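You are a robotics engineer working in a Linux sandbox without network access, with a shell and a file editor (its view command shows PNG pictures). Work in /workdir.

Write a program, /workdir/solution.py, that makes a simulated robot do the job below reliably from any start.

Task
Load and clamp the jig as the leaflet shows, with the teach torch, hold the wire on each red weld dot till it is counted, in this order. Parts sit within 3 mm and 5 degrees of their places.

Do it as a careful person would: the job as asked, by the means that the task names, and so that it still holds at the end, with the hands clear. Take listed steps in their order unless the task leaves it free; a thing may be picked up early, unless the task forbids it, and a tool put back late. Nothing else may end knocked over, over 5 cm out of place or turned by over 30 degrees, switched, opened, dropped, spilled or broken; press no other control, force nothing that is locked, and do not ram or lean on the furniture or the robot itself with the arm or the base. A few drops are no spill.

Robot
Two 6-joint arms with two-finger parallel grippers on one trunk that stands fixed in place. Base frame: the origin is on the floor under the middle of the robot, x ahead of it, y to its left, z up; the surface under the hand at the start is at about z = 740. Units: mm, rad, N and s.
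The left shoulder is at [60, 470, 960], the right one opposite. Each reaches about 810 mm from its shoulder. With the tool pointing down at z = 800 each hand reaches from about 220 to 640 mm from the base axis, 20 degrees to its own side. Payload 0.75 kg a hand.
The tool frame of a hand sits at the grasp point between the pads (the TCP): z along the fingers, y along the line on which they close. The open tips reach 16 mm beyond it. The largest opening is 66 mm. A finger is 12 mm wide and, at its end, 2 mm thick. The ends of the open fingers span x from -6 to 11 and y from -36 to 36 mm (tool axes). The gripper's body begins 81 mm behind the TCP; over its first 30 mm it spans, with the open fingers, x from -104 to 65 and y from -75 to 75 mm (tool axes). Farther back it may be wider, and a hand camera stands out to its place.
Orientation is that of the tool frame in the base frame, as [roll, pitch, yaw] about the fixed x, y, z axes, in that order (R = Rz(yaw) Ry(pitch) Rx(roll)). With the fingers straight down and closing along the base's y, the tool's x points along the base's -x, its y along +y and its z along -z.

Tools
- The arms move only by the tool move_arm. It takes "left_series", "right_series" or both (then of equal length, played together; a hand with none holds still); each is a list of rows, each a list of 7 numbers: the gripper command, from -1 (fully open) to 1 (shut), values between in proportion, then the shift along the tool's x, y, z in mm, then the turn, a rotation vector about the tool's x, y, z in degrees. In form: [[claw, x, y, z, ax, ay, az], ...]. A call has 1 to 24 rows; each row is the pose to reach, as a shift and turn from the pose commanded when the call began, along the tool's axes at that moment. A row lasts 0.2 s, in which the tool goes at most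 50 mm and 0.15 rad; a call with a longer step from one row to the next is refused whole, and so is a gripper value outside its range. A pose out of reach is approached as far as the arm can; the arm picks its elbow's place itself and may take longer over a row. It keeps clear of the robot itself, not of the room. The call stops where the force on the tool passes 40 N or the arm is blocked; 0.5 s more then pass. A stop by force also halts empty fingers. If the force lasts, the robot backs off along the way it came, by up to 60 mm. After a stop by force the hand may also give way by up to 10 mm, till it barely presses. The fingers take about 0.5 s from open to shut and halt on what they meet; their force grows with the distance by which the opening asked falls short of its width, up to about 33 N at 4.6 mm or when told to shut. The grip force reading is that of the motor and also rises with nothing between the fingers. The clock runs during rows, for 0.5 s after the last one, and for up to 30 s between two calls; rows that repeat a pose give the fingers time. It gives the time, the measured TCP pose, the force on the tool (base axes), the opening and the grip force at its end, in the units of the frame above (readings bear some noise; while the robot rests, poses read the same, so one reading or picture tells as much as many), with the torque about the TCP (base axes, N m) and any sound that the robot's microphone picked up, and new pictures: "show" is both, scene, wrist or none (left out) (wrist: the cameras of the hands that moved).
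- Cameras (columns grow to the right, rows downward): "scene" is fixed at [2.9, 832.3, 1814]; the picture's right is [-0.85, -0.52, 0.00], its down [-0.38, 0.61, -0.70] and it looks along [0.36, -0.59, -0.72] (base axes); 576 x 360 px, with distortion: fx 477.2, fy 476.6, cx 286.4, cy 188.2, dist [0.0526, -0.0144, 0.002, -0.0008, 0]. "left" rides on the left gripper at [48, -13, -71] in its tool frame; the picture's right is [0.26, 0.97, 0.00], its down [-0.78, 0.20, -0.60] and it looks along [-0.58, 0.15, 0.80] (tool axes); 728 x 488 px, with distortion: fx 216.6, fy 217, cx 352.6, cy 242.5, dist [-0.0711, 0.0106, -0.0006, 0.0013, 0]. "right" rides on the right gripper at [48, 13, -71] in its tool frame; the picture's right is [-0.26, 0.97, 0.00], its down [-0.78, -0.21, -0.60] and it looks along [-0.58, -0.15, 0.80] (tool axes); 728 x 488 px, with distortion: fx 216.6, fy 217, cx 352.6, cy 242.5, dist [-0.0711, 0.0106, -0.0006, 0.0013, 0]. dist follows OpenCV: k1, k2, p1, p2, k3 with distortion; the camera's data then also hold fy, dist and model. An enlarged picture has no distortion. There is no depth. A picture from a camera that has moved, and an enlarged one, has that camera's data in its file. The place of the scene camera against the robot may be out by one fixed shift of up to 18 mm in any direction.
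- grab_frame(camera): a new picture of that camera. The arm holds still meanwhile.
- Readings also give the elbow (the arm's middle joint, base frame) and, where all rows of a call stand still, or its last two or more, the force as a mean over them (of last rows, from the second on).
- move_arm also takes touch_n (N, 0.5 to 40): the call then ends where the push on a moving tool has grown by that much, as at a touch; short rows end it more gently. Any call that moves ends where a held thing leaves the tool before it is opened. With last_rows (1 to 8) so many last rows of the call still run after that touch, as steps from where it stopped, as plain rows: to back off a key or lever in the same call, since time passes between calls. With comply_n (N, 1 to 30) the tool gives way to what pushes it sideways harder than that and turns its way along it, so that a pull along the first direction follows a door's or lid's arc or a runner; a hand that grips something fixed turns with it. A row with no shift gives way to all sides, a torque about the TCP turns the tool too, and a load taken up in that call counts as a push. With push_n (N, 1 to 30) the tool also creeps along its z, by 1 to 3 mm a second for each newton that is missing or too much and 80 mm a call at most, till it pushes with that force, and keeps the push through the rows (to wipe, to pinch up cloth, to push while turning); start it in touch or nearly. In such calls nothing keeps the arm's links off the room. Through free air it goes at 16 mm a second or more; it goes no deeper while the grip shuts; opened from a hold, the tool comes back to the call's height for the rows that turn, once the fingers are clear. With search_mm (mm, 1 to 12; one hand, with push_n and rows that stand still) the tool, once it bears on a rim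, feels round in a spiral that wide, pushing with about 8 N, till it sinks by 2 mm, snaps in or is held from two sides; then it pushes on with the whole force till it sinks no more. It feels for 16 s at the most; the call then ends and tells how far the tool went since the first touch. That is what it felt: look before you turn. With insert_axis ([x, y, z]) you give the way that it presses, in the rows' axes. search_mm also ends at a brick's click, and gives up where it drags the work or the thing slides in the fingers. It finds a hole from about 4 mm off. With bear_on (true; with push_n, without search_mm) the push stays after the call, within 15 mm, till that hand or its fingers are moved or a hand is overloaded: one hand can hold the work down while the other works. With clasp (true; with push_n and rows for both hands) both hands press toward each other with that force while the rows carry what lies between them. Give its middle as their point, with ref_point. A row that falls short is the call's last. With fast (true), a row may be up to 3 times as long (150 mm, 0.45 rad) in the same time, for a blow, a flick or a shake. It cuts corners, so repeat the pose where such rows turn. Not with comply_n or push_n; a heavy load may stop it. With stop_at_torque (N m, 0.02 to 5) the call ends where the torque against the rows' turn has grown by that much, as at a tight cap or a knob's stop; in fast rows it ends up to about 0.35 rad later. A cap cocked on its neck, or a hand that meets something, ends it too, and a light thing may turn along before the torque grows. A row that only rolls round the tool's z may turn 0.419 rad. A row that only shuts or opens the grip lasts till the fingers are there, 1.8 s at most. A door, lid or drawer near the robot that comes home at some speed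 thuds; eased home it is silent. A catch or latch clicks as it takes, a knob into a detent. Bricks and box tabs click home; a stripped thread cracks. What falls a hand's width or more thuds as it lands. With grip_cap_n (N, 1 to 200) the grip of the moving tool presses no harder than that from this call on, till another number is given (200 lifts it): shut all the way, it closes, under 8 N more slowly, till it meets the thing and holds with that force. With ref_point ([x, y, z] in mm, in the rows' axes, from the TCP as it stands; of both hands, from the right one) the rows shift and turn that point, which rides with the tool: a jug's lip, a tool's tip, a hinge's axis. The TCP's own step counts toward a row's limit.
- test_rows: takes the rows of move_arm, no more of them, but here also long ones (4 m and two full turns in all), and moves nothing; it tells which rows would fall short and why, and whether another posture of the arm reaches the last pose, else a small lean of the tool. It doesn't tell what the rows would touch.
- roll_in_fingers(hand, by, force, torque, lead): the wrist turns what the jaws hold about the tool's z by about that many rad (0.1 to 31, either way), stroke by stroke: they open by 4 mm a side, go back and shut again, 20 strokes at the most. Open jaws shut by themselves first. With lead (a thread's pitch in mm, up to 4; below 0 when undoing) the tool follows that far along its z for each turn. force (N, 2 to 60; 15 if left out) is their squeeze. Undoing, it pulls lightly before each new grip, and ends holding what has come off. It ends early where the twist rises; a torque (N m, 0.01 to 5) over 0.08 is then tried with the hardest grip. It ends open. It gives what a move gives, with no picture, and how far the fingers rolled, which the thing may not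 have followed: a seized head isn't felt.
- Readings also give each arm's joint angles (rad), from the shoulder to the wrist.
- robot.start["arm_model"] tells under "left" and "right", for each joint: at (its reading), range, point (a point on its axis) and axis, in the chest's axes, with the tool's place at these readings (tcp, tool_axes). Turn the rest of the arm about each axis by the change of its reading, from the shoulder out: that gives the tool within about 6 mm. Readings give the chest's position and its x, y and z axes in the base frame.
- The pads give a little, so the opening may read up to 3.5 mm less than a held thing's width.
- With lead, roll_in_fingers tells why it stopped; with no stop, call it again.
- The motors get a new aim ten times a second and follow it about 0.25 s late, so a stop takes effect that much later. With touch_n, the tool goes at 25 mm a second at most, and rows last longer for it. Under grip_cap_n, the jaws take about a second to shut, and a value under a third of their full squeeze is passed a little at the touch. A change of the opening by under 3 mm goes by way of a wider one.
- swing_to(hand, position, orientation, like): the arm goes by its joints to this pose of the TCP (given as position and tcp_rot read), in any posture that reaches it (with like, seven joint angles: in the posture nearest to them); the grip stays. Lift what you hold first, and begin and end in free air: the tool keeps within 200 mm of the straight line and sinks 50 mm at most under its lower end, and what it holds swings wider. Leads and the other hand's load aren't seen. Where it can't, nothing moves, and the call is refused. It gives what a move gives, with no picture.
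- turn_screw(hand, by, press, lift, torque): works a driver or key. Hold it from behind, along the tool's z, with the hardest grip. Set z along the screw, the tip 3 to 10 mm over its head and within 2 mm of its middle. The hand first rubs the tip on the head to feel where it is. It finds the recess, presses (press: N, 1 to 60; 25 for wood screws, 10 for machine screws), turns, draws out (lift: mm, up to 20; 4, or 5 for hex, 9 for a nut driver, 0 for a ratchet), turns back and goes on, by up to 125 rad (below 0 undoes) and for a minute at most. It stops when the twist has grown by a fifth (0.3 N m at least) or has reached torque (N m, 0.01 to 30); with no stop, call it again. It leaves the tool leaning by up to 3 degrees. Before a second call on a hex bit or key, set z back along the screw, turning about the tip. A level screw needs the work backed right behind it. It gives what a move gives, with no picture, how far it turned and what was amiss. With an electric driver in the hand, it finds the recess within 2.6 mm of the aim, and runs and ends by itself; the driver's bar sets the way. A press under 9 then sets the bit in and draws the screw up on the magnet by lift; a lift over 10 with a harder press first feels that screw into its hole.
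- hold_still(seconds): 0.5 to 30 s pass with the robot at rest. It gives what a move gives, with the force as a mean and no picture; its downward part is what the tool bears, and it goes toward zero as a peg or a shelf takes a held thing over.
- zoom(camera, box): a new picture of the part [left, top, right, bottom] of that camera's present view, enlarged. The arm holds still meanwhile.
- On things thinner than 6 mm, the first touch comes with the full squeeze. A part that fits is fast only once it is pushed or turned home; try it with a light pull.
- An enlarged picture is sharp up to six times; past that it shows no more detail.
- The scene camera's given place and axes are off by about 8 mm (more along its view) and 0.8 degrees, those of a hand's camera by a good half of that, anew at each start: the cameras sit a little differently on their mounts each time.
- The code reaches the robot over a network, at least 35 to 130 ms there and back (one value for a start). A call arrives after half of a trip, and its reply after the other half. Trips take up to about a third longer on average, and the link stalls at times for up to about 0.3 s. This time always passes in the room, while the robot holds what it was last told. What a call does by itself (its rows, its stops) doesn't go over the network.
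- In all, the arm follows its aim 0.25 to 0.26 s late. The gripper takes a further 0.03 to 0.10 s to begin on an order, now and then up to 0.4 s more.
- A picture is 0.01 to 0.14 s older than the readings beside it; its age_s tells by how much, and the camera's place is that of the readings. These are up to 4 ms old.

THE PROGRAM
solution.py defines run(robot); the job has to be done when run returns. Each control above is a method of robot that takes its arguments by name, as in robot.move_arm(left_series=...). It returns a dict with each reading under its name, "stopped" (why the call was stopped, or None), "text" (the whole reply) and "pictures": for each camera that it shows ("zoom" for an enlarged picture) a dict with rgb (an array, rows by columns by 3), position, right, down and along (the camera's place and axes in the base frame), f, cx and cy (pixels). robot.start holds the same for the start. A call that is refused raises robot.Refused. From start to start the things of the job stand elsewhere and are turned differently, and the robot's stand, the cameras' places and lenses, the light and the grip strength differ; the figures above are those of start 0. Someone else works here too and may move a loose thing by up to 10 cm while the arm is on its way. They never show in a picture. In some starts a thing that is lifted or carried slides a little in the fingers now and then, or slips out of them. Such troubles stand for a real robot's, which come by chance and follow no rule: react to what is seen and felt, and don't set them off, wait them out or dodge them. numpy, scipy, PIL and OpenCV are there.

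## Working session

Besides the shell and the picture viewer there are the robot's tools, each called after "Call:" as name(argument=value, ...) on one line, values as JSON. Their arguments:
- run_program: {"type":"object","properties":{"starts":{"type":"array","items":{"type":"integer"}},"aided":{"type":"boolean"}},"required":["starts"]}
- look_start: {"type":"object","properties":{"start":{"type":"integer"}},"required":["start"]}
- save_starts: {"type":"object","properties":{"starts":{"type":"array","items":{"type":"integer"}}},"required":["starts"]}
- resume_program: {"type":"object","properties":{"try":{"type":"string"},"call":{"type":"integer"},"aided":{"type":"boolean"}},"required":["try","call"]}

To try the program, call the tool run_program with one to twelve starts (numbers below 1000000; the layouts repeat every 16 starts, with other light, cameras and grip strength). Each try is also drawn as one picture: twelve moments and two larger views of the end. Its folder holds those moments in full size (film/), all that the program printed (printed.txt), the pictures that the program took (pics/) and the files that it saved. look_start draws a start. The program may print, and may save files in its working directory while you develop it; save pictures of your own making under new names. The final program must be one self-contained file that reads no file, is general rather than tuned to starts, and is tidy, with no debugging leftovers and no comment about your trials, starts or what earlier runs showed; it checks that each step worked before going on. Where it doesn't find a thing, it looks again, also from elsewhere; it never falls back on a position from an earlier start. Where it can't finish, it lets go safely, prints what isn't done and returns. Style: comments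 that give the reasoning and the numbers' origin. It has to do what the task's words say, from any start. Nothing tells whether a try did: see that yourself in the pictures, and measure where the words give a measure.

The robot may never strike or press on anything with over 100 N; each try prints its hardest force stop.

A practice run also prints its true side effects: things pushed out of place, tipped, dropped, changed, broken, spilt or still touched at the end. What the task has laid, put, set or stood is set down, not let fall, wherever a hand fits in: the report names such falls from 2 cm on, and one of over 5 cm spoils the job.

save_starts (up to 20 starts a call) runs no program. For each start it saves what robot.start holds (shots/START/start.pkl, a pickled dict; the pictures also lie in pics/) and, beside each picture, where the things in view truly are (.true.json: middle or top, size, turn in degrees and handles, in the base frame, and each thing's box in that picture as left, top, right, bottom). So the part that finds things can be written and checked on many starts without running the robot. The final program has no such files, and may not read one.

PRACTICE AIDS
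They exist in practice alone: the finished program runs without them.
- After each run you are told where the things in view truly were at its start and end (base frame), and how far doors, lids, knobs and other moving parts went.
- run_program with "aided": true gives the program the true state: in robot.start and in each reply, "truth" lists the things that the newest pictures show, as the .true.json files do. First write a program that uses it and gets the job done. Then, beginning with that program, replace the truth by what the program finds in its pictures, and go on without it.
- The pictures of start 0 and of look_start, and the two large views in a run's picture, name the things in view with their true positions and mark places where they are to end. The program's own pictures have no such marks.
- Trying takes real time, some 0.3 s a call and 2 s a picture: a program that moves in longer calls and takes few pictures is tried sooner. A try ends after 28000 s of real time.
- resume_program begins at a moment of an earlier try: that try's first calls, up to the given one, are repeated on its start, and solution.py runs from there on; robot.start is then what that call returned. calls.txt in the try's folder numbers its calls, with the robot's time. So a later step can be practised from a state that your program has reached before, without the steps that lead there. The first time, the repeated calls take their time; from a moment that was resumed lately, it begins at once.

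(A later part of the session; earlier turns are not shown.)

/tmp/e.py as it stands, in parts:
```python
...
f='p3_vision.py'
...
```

View /workdir/v/a.png

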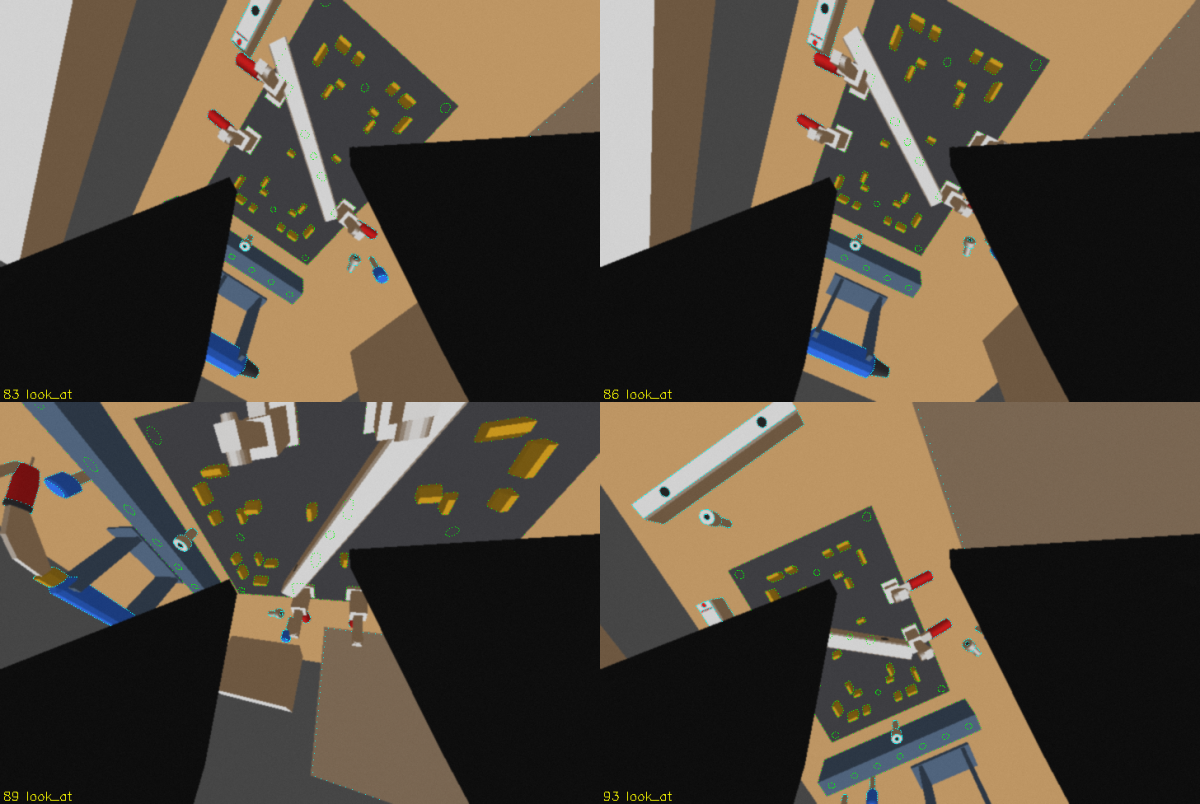

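Call:
run_program(starts=[200,201,203,204,209,212,214])

```text
start 200: the program ran to its end; ended at 1210 s after 732 calls; force stops 0; side effects: none; picture: runs/025_start200/film.png
truly, at the start (base frame, mm): long frame rail middle [550.0, 194.0, 752.0], turned 1.0 degrees; long frame rail middle [400.0, 271.0, 752.0], turned 16.0 degrees; marked cross tube middle [565.0, 399.0, 752.0], turned 116.0 degrees; plain cross tube middle [637.0, 380.0, 752.0], turned -88.0 degrees; marked cross tube middle [349.0, 412.0, 752.0], turned -127.0 degrees; weld bush middle [485.0, -151.0, 774.0], turned -108.0 degrees; weld bush middle [569.0, -324.0, 758.0], turned -94.0 degrees; weld bush middle [557.0, -52.0, 774.0], turned -111.0 degrees; weld bush middle [288.0, -328.0, 758.0], turned -121.0 degrees; locating pin middle [312.0, -174.0, 769.0], turned -166.0 degrees; locating pin middle [495.0, -237.0, 769.0], turned 174.0 degrees; locating pin middle [706.0, -185.0, 769.0], turned -154.0 degrees; teach torch middle [495.0, -385.0, 816.0], turned -180.0 degrees; small weld jig middle [480.0, -40.0, 770.0], turned -90.0 degrees; first jig toggle clamp middle [358.0, 2.0, 795.0], turned to 100.0 degrees (shut 0.0, open 100.0); second jig toggle clamp middle [358.0, -82.0, 795.0], turned to 100.0 degrees (shut 0.0, open 100.0)
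truly, at the end (base frame, mm): long frame rail middle [538.0, -41.0, 768.0], turned -90.0 degrees; long frame rail middle [423.0, -40.0, 768.0], turned 90.0 degrees; marked cross tube middle [480.0, 77.0, 768.0], turned 0.0 degrees; plain cross tube middle [480.0, -40.0, 768.0], turned 0.0 degrees; marked cross tube middle [481.0, -157.0, 768.0], turned 0.0 degrees; weld bush middle [423.0, 42.0, 775.0], turned 79.0 degrees; weld bush middle [538.0, -122.0, 775.0], turned -9.0 degrees; weld bush middle [538.0, 42.0, 775.0], turned -102.0 degrees; weld bush middle [423.0, -122.0, 775.0], turned -165.0 degrees; locating pin middle [480.0, 77.0, 773.0], turned 134.0 degrees; locating pin middle [480.0, -40.0, 773.0], turned -15.0 degrees; locating pin middle [480.0, -158.0, 773.0], turned -58.0 degrees; teach torch middle [496.0, -385.0, 816.0], turned 180.0 degrees; small weld jig middle [480.0, -40.0, 770.0], turned -90.0 degrees; second jig toggle clamp middle [389.0, -82.0, 815.0], turned to -0.0 degrees (shut 0.0, open 100.0); first jig toggle clamp middle [389.0, 2.0, 815.0], turned to -0.0 degrees (shut 0.0, open 100.0)
truly, parts that move: first jig toggle clamp turns from 0 (shut) to 100 (open) degrees: 100 at the start, -0 to 100 on the way, -0 at the end; second jig toggle clamp turns from 0 (shut) to 100 (open) degrees: 100 at the start, -0 to 100 on the way, -0 at the end; fourth jig toggle clamp turns from 0 (shut) to 100 (open) degrees: 100 at the start, -0 to 100 on the way, -0 at the end; third jig toggle clamp turns from 0 (shut) to 100 (open) degrees: 100 at the start, -0 to 100 on the way, -0 at the end
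The jig is loaded and clamped, and all four dots are counted.

start 201: the program ran to its end; ended at 1084 s after 639 calls; force stops 0; side effects: none; picture: runs/025_start201/film.png
truly, at the start (base frame, mm): long frame rail middle [319.0, -128.0, 752.0], turned 95.0 degrees; long frame rail middle [405.0, 316.0, 752.0], turned -139.0 degrees; plain cross tube middle [609.0, 252.0, 752.0], turned -130.0 degrees; marked cross tube middle [383.0, 74.0, 752.0], turned 17.0 degrees; weld bush middle [492.0, -128.0, 774.0], turned -113.0 degrees; weld bush middle [383.0, -218.0, 774.0], turned -131.0 degrees; weld bush middle [684.0, -224.0, 758.0], turned -121.0 degrees; weld bush middle [333.0, -302.0, 758.0], turned -15.0 degrees; locating pin middle [643.0, -78.0, 769.0], turned 149.0 degrees; locating pin middle [621.0, -244.0, 769.0], turned 50.0 degrees; locating pin middle [539.0, -330.0, 769.0], turned -98.0 degrees; teach torch middle [495.0, -485.0, 816.0], turned -180.0 degrees; small weld jig middle [480.0, -140.0, 770.0], turned -90.0 degrees; second jig toggle clamp middle [358.0, -182.0, 795.0], turned to 99.6 degrees (shut 0.0, open 100.0); first jig toggle clamp middle [358.0, -98.0, 795.0], turned to 99.6 degrees (shut 0.0, open 100.0); fourth jig toggle clamp middle [602.0, -182.0, 795.0], turned to 100.0 degrees (shut 0.0, open 100.0)
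truly, at the end (base frame, mm): long frame rail middle [537.0, -140.0, 768.0], turned 90.0 degrees; long frame rail middle [422.0, -139.0, 768.0], turned -90.0 degrees; marked cross tube middle [480.0, -258.0, 768.0], turned 180.0 degrees; plain cross tube middle [480.0, -141.0, 768.0], turned 0.0 degrees; marked cross tube middle [479.0, -22.0, 768.0], turned 0.0 degrees; weld bush middle [422.0, -57.0, 775.0], turned -41.0 degrees; weld bush middle [537.0, -222.0, 775.0], turned 103.0 degrees; weld bush middle [537.0, -58.0, 775.0], turned -170.0 degrees; weld bush middle [423.0, -221.0, 775.0], turned 21.0 degrees; locating pin middle [480.0, -23.0, 773.0], turned -137.0 degrees; locating pin middle [480.0, -140.0, 773.0], turned 113.0 degrees; locating pin middle [480.0, -257.0, 773.0], turned -163.0 degrees; teach torch middle [497.0, -486.0, 816.0], turned -179.0 degrees; small weld jig middle [480.0, -140.0, 770.0], turned -90.0 degrees; second jig toggle clamp middle [389.0, -182.0, 815.0], turned to -0.0 degrees (shut 0.0, open 100.0); first jig toggle clamp middle [389.0, -98.0, 815.0], turned to -0.0 degrees (shut 0.0, open 100.0)
truly, parts that move: second jig toggle clamp turns from 0 (shut) to 100 (open) degrees: 99.6 at the start, -0 to 100 on the way, -0 at the end; first jig toggle clamp turns from 0 (shut) to 100 (open) degrees: 99.6 at the start, -0 to 100 on the way, -0 at the end; fourth jig toggle clamp turns from 0 (shut) to 100 (open) degrees: 100 at the start, 0.2 to 100 on the way, 0.2 at the end; third jig toggle clamp turns from 0 (shut) to 100 (open) degrees: 100 at the start, -0 to 100 on the way, -0 at the end
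Trying again: the bush is not where it was.
The jig is loaded and clamped, and all four dots are counted.

start 203: the program ran to its end; ended at 1233 s after 666 calls; force stops 0; side effects: none; picture: runs/025_start203/film.png
truly, at the start (base frame, mm): long frame rail middle [555.0, -17.0, 752.0], turned -180.0 degrees; long frame rail middle [428.0, 68.0, 752.0], turned 9.0 degrees; marked cross tube middle [305.0, -140.0, 752.0], turned -91.0 degrees; plain cross tube middle [397.0, 222.0, 752.0], turned -115.0 degrees; marked cross tube middle [496.0, 182.0, 752.0], turned -79.0 degrees; weld bush middle [478.0, -443.0, 758.0], turned -170.0 degrees; weld bush middle [312.0, -558.0, 758.0], turned -162.0 degrees; weld bush middle [564.0, -222.0, 774.0], turned -62.0 degrees; weld bush middle [671.0, -358.0, 749.0], turned -4.0 degrees; locating pin middle [391.0, -527.0, 769.0], turned -128.0 degrees; locating pin middle [695.0, -328.0, 769.0], turned -64.0 degrees; locating pin middle [371.0, -659.0, 769.0], turned -117.0 degrees; teach torch middle [495.0, -585.0, 816.0], turned -180.0 degrees; small weld jig middle [480.0, -240.0, 770.0], turned -90.0 degrees; first jig toggle clamp middle [358.0, -198.0, 795.0], turned to 100.0 degrees (shut 0.0, open 100.0); second jig toggle clamp middle [358.0, -282.0, 795.0], turned to 100.0 degrees (shut 0.0, open 100.0)
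truly, at the end (base frame, mm): long frame rail middle [538.0, -240.0, 768.0], turned -90.0 degrees; long frame rail middle [423.0, -240.0, 768.0], turned 90.0 degrees; marked cross tube middle [480.0, -122.0, 768.0], turned 0.0 degrees; plain cross tube middle [480.0, -240.0, 768.0], turned 0.0 degrees; marked cross tube middle [480.0, -357.0, 768.0], turned 0.0 degrees; weld bush middle [423.0, -158.0, 775.0], turned 119.0 degrees; weld bush middle [423.0, -322.0, 775.0], turned -90.0 degrees; weld bush middle [538.0, -157.0, 775.0], turned 135.0 degrees; weld bush middle [537.0, -322.0, 775.0], turned -75.0 degrees; locating pin middle [480.0, -240.0, 773.0], turned -16.0 degrees; locating pin middle [480.0, -122.0, 773.0], turned 46.0 degrees; locating pin middle [480.0, -357.0, 773.0], turned -123.0 degrees; teach torch middle [496.0, -585.0, 816.0], turned -179.0 degrees; small weld jig middle [480.0, -240.0, 770.0], turned -90.0 degrees; first jig toggle clamp middle [389.0, -198.0, 815.0], turned to -0.0 degrees (shut 0.0, open 100.0); second jig toggle clamp middle [389.0, -282.0, 815.0], turned to -0.0 degrees (shut 0.0, open 100.0)
truly, parts that move: first jig toggle clamp turns from 0 (shut) to 100 (open) degrees: 100 at the start, -0 to 100 on the way, -0 at the end; second jig toggle clamp turns from 0 (shut) to 100 (open) degrees: 100 at the start, -0 to 100 on the way, -0 at the end; third jig toggle clamp turns from 0 (shut) to 100 (open) degrees: 100 at the start, -0 to 100 on the way, -0 at the end; fourth jig toggle clamp turns from 0 (shut) to 100 (open) degrees: 100 at the start, -0 to 100 on the way, -0 at the end
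Trying again: the rail is not where it was.
The jig is loaded and clamped, and all four dots are counted.

start 204: the program ran to its end; ended at 1397 s after 799 calls; force stops 0; side effects: none; picture: runs/025_start204/film.png
truly, at the start (base frame, mm): long frame rail middle [492.0, 119.0, 752.0], turned 5.0 degrees; long frame rail middle [415.0, 376.0, 752.0], turned -52.0 degrees; marked cross tube middle [477.0, 208.0, 752.0], turned -23.0 degrees; plain cross tube middle [571.0, 325.0, 752.0], turned 118.0 degrees; marked cross tube middle [627.0, 201.0, 752.0], turned -159.0 degrees; weld bush middle [510.0, -156.0, 774.0], turned -59.0 degrees; weld bush middle [559.0, -170.0, 774.0], turned -158.0 degrees; weld bush middle [661.0, -223.0, 758.0], turned 58.0 degrees; weld bush middle [442.0, -13.0, 774.0], turned -80.0 degrees; locating pin middle [401.0, -358.0, 769.0], turned -22.0 degrees; locating pin middle [376.0, -250.0, 769.0], turned -11.0 degrees; locating pin middle [358.0, -293.0, 769.0], turned 28.0 degrees; teach torch middle [545.0, -435.0, 816.0], turned -180.0 degrees; small weld jig middle [530.0, -90.0, 770.0], turned -90.0 degrees; first jig toggle clamp middle [408.0, -48.0, 795.0], turned to 100.0 degrees (shut 0.0, open 100.0); second jig toggle clamp middle [408.0, -132.0, 795.0], turned to 100.0 degrees (shut 0.0, open 100.0)
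truly, at the end (base frame, mm): long frame rail middle [588.0, -91.0, 768.0], turned 90.0 degrees; long frame rail middle [473.0, -90.0, 768.0], turned 90.0 degrees; marked cross tube middle [530.0, 27.0, 768.0], turned -180.0 degrees; plain cross tube middle [530.0, -90.0, 768.0], turned 0.0 degrees; marked cross tube middle [530.0, -207.0, 768.0], turned 180.0 degrees; weld bush middle [472.0, -8.0, 775.0], turned -135.0 degrees; weld bush middle [473.0, -172.0, 775.0], turned -46.0 degrees; weld bush middle [588.0, -173.0, 775.0], turned 32.0 degrees; weld bush middle [588.0, -9.0, 775.0], turned 40.0 degrees; locating pin middle [530.0, -207.0, 773.0], turned 5.0 degrees; locating pin middle [530.0, 27.0, 773.0], turned 99.0 degrees; locating pin middle [530.0, -90.0, 773.0], turned -27.0 degrees; teach torch middle [546.0, -436.0, 816.0], turned -179.0 degrees; small weld jig middle [530.0, -90.0, 770.0], turned -90.0 degrees; second jig toggle clamp middle [439.0, -132.0, 815.0], turned to -0.0 degrees (shut 0.0, open 100.0); first jig toggle clamp middle [439.0, -48.0, 815.0], turned to 0.1 degrees (shut 0.0, open 100.0)
truly, parts that move: first jig toggle clamp turns from 0 (shut) to 100 (open) degrees: 100 at the start, 0.1 to 100 on the way, 0.1 at the end; second jig toggle clamp turns from 0 (shut) to 100 (open) degrees: 100 at the start, -0 to 100 on the way, -0 at the end; fourth jig toggle clamp turns from 0 (shut) to 100 (open) degrees: 100 at the start, -0 to 100 on the way, -0 at the end; third jig toggle clamp turns from 0 (shut) to 100 (open) degrees: 100 at the start, -0 to 100 on the way, -0 at the end
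Trying again: the bush is not where it was.
The jig is loaded and clamped, and all four dots are counted.

start 209: the program ran to its end; ended at 1506 s after 809 calls; force stops 2, the hardest at 40 N; side effects: none; picture: runs/025_start209/film.png
truly, at the start (base frame, mm): long frame rail middle [583.0, 271.0, 752.0], turned 23.0 degrees; long frame rail middle [483.0, 82.0, 752.0], turned 1.0 degrees; marked cross tube middle [393.0, 156.0, 752.0], turned 50.0 degrees; plain cross tube middle [452.0, 15.0, 752.0], turned -13.0 degrees; marked cross tube middle [603.0, 169.0, 752.0], turned 9.0 degrees; weld bush middle [524.0, -615.0, 758.0], turned -160.0 degrees; weld bush middle [575.0, -218.0, 774.0], turned -69.0 degrees; weld bush middle [477.0, -245.0, 774.0], turned -41.0 degrees; weld bush middle [536.0, -150.0, 765.0], turned 87.0 degrees; locating pin middle [369.0, -471.0, 769.0], turned -47.0 degrees; locating pin middle [608.0, -629.0, 769.0], turned 36.0 degrees; locating pin middle [699.0, -281.0, 769.0], turned 69.0 degrees; teach torch middle [545.0, -535.0, 816.0], turned -180.0 degrees; small weld jig middle [530.0, -190.0, 770.0], turned -90.0 degrees; first jig toggle clamp middle [408.0, -148.0, 795.0], turned to 100.0 degrees (shut 0.0, open 100.0); second jig toggle clamp middle [408.0, -232.0, 795.0], turned to 100.0 degrees (shut 0.0, open 100.0)
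truly, at the end (base frame, mm): long frame rail middle [472.0, -190.0, 768.0], turned 90.0 degrees; long frame rail middle [588.0, -190.0, 768.0], turned 90.0 degrees; marked cross tube middle [530.0, -307.0, 768.0], turned 0.0 degrees; plain cross tube middle [529.0, -191.0, 768.0], turned 180.0 degrees; marked cross tube middle [530.0, -72.0, 768.0], turned -180.0 degrees; weld bush middle [473.0, -272.0, 775.0], turned -81.0 degrees; weld bush middle [472.0, -109.0, 775.0], turned 126.0 degrees; weld bush middle [588.0, -271.0, 775.0], turned -146.0 degrees; weld bush middle [588.0, -108.0, 775.0], turned -24.0 degrees; locating pin middle [530.0, -190.0, 773.0], turned -140.0 degrees; locating pin middle [530.0, -307.0, 773.0], turned -115.0 degrees; locating pin middle [530.0, -72.0, 773.0], turned 126.0 degrees; teach torch middle [545.0, -536.0, 816.0], turned -178.0 degrees; small weld jig middle [530.0, -190.0, 770.0], turned -90.0 degrees; second jig toggle clamp middle [439.0, -232.0, 815.0], turned to -0.0 degrees (shut 0.0, open 100.0); first jig toggle clamp middle [439.0, -148.0, 815.0], turned to -0.0 degrees (shut 0.0, open 100.0)
truly, parts that move: first jig toggle clamp turns from 0 (shut) to 100 (open) degrees: 100 at the start, -0 to 100 on the way, -0 at the end; second jig toggle clamp turns from 0 (shut) to 100 (open) degrees: 100 at the start, -0 to 100 on the way, -0 at the end; fourth jig toggle clamp turns from 0 (shut) to 100 (open) degrees: 100 at the start, -0 to 100 on the way, -0 at the end; third jig toggle clamp turns from 0 (shut) to 100 (open) degrees: 100 at the start, -0 to 100 on the way, -0 at the end
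Trying again: the bush is not where it was.
Trying again: the bush is not where it was.
Trying again: the bush is not where it was.
The jig is loaded and clamped, and all four dots are counted.

start 212: the program ran to its end; ended at 1070 s after 626 calls; force stops 0; side effects: none; picture: runs/025_start212/film.png
truly, at the start (base frame, mm): long frame rail middle [517.0, 77.0, 752.0], turned 2.0 degrees; long frame rail middle [473.0, 147.0, 752.0], turned 2.0 degrees; marked cross tube middle [321.0, 211.0, 752.0], turned 19.0 degrees; plain cross tube middle [564.0, 249.0, 752.0], turned -167.0 degrees; marked cross tube middle [440.0, 273.0, 752.0], turned 133.0 degrees; weld bush middle [414.0, -544.0, 758.0], turned 75.0 degrees; weld bush middle [439.0, -139.0, 774.0], turned -126.0 degrees; weld bush middle [336.0, -238.0, 758.0], turned 171.0 degrees; weld bush middle [483.0, -423.0, 758.0], turned -104.0 degrees; locating pin middle [515.0, -375.0, 772.0], turned -90.0 degrees; locating pin middle [723.0, -385.0, 769.0], turned 179.0 degrees; locating pin middle [676.0, -205.0, 769.0], turned 116.0 degrees; teach torch middle [495.0, -485.0, 816.0], turned -180.0 degrees; small weld jig middle [480.0, -140.0, 770.0], turned -90.0 degrees; first jig toggle clamp middle [358.0, -98.0, 795.0], turned to 100.0 degrees (shut 0.0, open 100.0); second jig toggle clamp middle [358.0, -182.0, 795.0], turned to 100.0 degrees (shut 0.0, open 100.0)
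truly, at the end (base frame, mm): long frame rail middle [538.0, -139.0, 768.0], turned 90.0 degrees; long frame rail middle [422.0, -140.0, 768.0], turned -90.0 degrees; marked cross tube middle [480.0, -22.0, 768.0], turned -180.0 degrees; plain cross tube middle [480.0, -140.0, 768.0], turned 0.0 degrees; marked cross tube middle [480.0, -258.0, 768.0], turned 180.0 degrees; weld bush middle [422.0, -221.0, 775.0], turned 178.0 degrees; weld bush middle [538.0, -57.0, 775.0], turned -49.0 degrees; weld bush middle [423.0, -58.0, 775.0], turned 48.0 degrees; weld bush middle [538.0, -221.0, 775.0], turned -41.0 degrees; locating pin middle [480.0, -140.0, 773.0], turned -60.0 degrees; locating pin middle [480.0, -257.0, 773.0], turned 124.0 degrees; locating pin middle [480.0, -22.0, 773.0], turned 158.0 degrees; teach torch middle [496.0, -486.0, 816.0], turned -178.0 degrees; small weld jig middle [480.0, -140.0, 770.0], turned -90.0 degrees; second jig toggle clamp middle [389.0, -182.0, 815.0], turned to -0.0 degrees (shut 0.0, open 100.0); first jig toggle clamp middle [389.0, -98.0, 815.0], turned to -0.0 degrees (shut 0.0, open 100.0)
truly, parts that move: first jig toggle clamp turns from 0 (shut) to 100 (open) degrees: 100 at the start, -0 to 100 on the way, -0 at the end; second jig toggle clamp turns from 0 (shut) to 100 (open) degrees: 100 at the start, -0 to 100 on the way, -0 at the end; fourth jig toggle clamp turns from 0 (shut) to 100 (open) degrees: 100 at the start, -0 to 100 on the way, -0 at the end; third jig toggle clamp turns from 0 (shut) to 100 (open) degrees: 100 at the start, -0 to 100 on the way, -0 at the end
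Trying again: the marked tube is not where it was.
The jig is loaded and clamped, and all four dots are counted.

start 214: the program ran to its end; ended at 1186 s after 707 calls; force stops 0; side effects: none; picture: runs/025_start214/film.png
truly, at the start (base frame, mm): long frame rail middle [495.0, 132.0, 752.0], turned -3.0 degrees; long frame rail middle [473.0, 204.0, 752.0], turned -11.0 degrees; marked cross tube middle [427.0, 380.0, 752.0], turned 41.0 degrees; plain cross tube middle [553.0, 358.0, 752.0], turned -123.0 degrees; marked cross tube middle [660.0, 298.0, 752.0], turned 153.0 degrees; weld bush middle [546.0, -72.0, 774.0], turned 96.0 degrees; weld bush middle [517.0, -155.0, 774.0], turned 90.0 degrees; weld bush middle [529.0, -215.0, 774.0], turned -20.0 degrees; weld bush middle [470.0, -175.0, 774.0], turned 27.0 degrees; locating pin middle [353.0, -279.0, 769.0], turned -159.0 degrees; locating pin middle [703.0, -176.0, 769.0], turned 155.0 degrees; locating pin middle [735.0, -250.0, 769.0], turned 8.0 degrees; teach torch middle [545.0, -435.0, 816.0], turned -180.0 degrees; small weld jig middle [530.0, -90.0, 770.0], turned -90.0 degrees; first jig toggle clamp middle [408.0, -48.0, 795.0], turned to 100.0 degrees (shut 0.0, open 100.0); second jig toggle clamp middle [408.0, -132.0, 795.0], turned to 100.0 degrees (shut 0.0, open 100.0)
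truly, at the end (base frame, mm): long frame rail middle [588.0, -90.0, 768.0], turned -90.0 degrees; long frame rail middle [472.0, -90.0, 768.0], turned -90.0 degrees; marked cross tube middle [531.0, -208.0, 768.0], turned -180.0 degrees; plain cross tube middle [530.0, -90.0, 768.0], turned 0.0 degrees; marked cross tube middle [530.0, 27.0, 768.0], turned -180.0 degrees; weld bush middle [588.0, -9.0, 775.0], turned 60.0 degrees; weld bush middle [588.0, -173.0, 775.0], turned -133.0 degrees; weld bush middle [473.0, -172.0, 775.0], turned 24.0 degrees; weld bush middle [472.0, -8.0, 775.0], turned 24.0 degrees; locating pin middle [530.0, -208.0, 773.0], turned -144.0 degrees; locating pin middle [530.0, 28.0, 773.0], turned -156.0 degrees; locating pin middle [530.0, -90.0, 773.0], turned 81.0 degrees; teach torch middle [546.0, -435.0, 816.0], turned -179.0 degrees; small weld jig middle [530.0, -90.0, 770.0], turned -90.0 degrees; second jig toggle clamp middle [439.0, -132.0, 815.0], turned to -0.0 degrees (shut 0.0, open 100.0); first jig toggle clamp middle [439.0, -48.0, 815.0], turned to -0.0 degrees (shut 0.0, open 100.0)
truly, parts that move: first jig toggle clamp turns from 0 (shut) to 100 (open) degrees: 100 at the start, -0 to 100 on the way, -0 at the end; second jig toggle clamp turns from 0 (shut) to 100 (open) degrees: 100 at the start, -0 to 100 on the way, -0 at the end; fourth jig toggle clamp turns from 0 (shut) to 100 (open) degrees: 100 at the start, 0.3 to 100 on the way, 0.3 at the end; third jig toggle clamp turns from 0 (shut) to 100 (open) degrees: 100 at the start, 0.1 to 100 on the way, 0.1 at the end
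The jig is loaded and clamped, and all four dots are counted.
```

```bash
cd /workdir; cp solution.py solution_025.py; ls runs/025_start200 runs/025_start200/film; ls runs/025_start200/pics | tail -24; tail -30 runs/025_start200/calls.txt | cut -c1-160; grep -c . runs/025_start*/calls.txt; grep -il -E "thud|left the tool" runs/025_start*/calls.txt
```

```text
runs/025_start200:
calls.txt
film
film.png
pics
printed.txt
solution.py

runs/025_start200/film:
00_0s.png
01_35s.png
02_87s.png
03_128s.png
04_180s.png
05_285s.png
06_400s.png
07_618s.png
08_724s.png
09_847s.png
10_1056s.png
11_1210s.png
752_zoom.json
752_zoom.png
755_right.json
755_right.png
756_zoom.json
756_zoom.png
757_zoom.json
757_zoom.png
767_zoom.json
767_zoom.png
770_right.json
770_right.png
771_zoom.json
771_zoom.png
772_zoom.json
772_zoom.png
778_zoom.json
778_zoom.png
783_right.json
783_right.png
784_zoom.json
784_zoom.png
790_right.json
790_right.png
703 1163.7 s move_arm
704 1164.7 s move_arm
705 1165.7 s move_arm
706 1168.4 s move_arm
707 1170.8 s move_arm
708 1170.8 s zoom
709 1172.2 s move_arm
710 1174.2 s move_arm
711 1174.9 s move_arm
712 1175.1 s zoom
713 1175.2 s zoom
714 1176.4 s move_arm
715 1177.3 s move_arm
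716 1178.3 s move_arm
717 1181.3 s move_arm
718 1183.6 s move_arm
719 1183.7 s zoom
720 1185.0 s move_arm
721 1190.0 s move_arm
722 1192.4 s move_arm
723 1195.0 s move_arm
724 1195.8 s move_arm
725 1195.9 s zoom
726 1197.2 s move_arm
727 1198.1 s move_arm
728 1200.3 s move_arm
729 1201.6 s move_arm
730 1203.6 s move_arm
731 1204.3 s move_arm
732 1209.9 s move_arm
runs/025_start200/calls.txt:732
runs/025_start201/calls.txt:639
runs/025_start203/calls.txt:666
runs/025_start204/calls.txt:799
runs/025_start209/calls.txt:809
runs/025_start212/calls.txt:626
runs/025_start214/calls.txt:707
```

View /workdir/runs/025_start209/film.png

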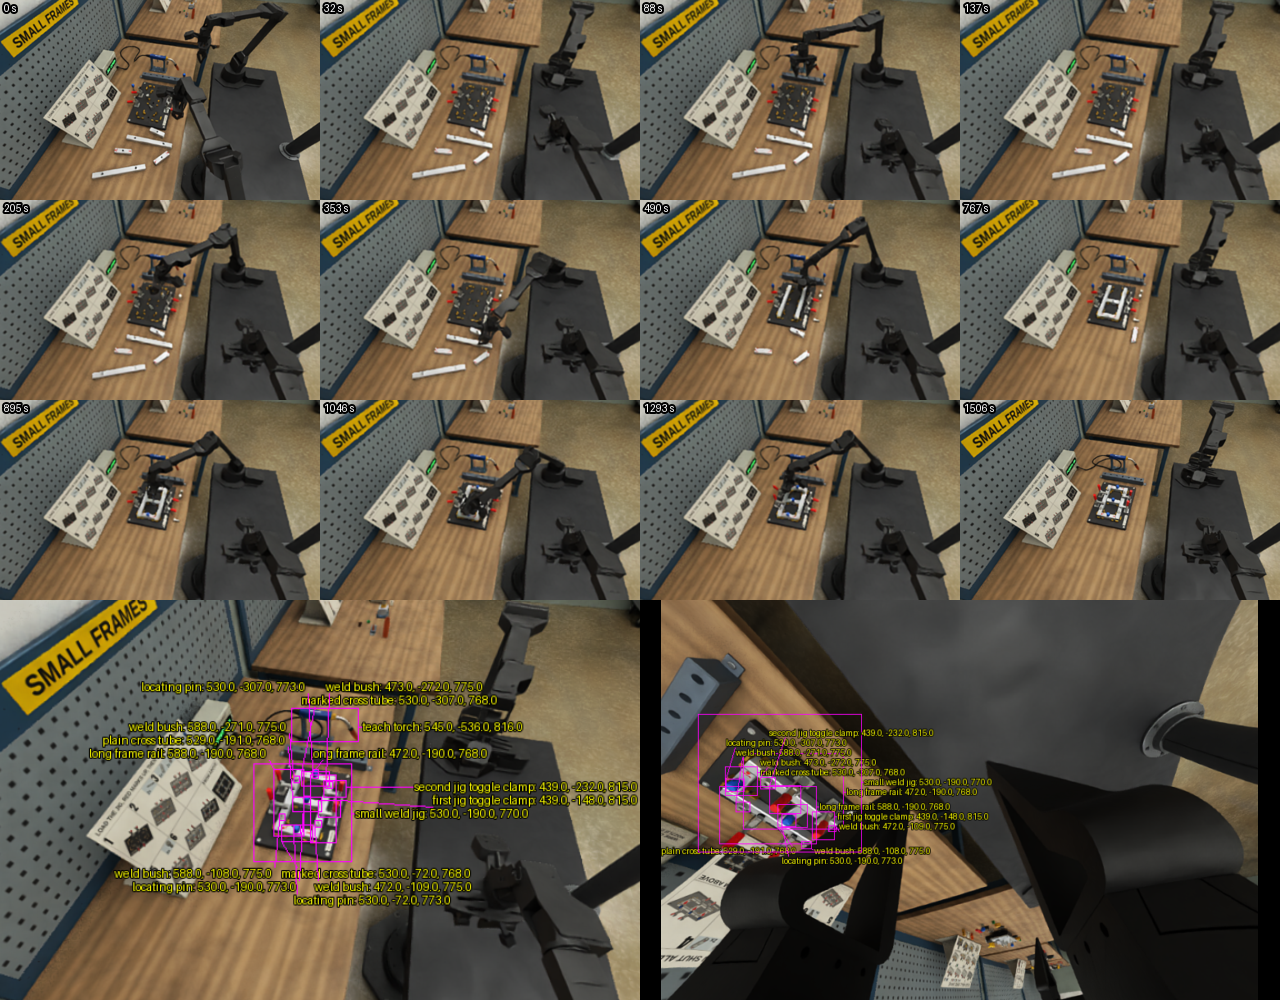

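```bash
cd /workdir/dev; cat > ends.py <<'E'
import sys,glob,cv2,numpy as np
rows=[]
for d in sorted(glob.glob('/workdir/runs/%s_start*'%sys.argv[1])):
    key=lambda f:int(f.split('/')[-1].split('_')[0])
    Z=sorted(glob.glob(d+'/pics/*_zoom.png'),key=key); R=sorted(glob.glob(d+'/pics/*_right.png'),key=key); F=sorted(glob.glob(d+'/film/*.png'))[-1]
    ims=[cv2.resize(cv2.imread(f),(330,215),interpolation=cv2.INTER_AREA) for f in (Z[-2],R[-3],R[-1],F)]
    cv2.putText(ims[0],d.split('start')[-1],(4,20),0,.7,(0,255,255),2); rows.append(np.hstack(ims))
cv2.imwrite('/workdir/v/a.png',np.vstack(rows))
E
python ends.py 025
```

```text
(no output)
```

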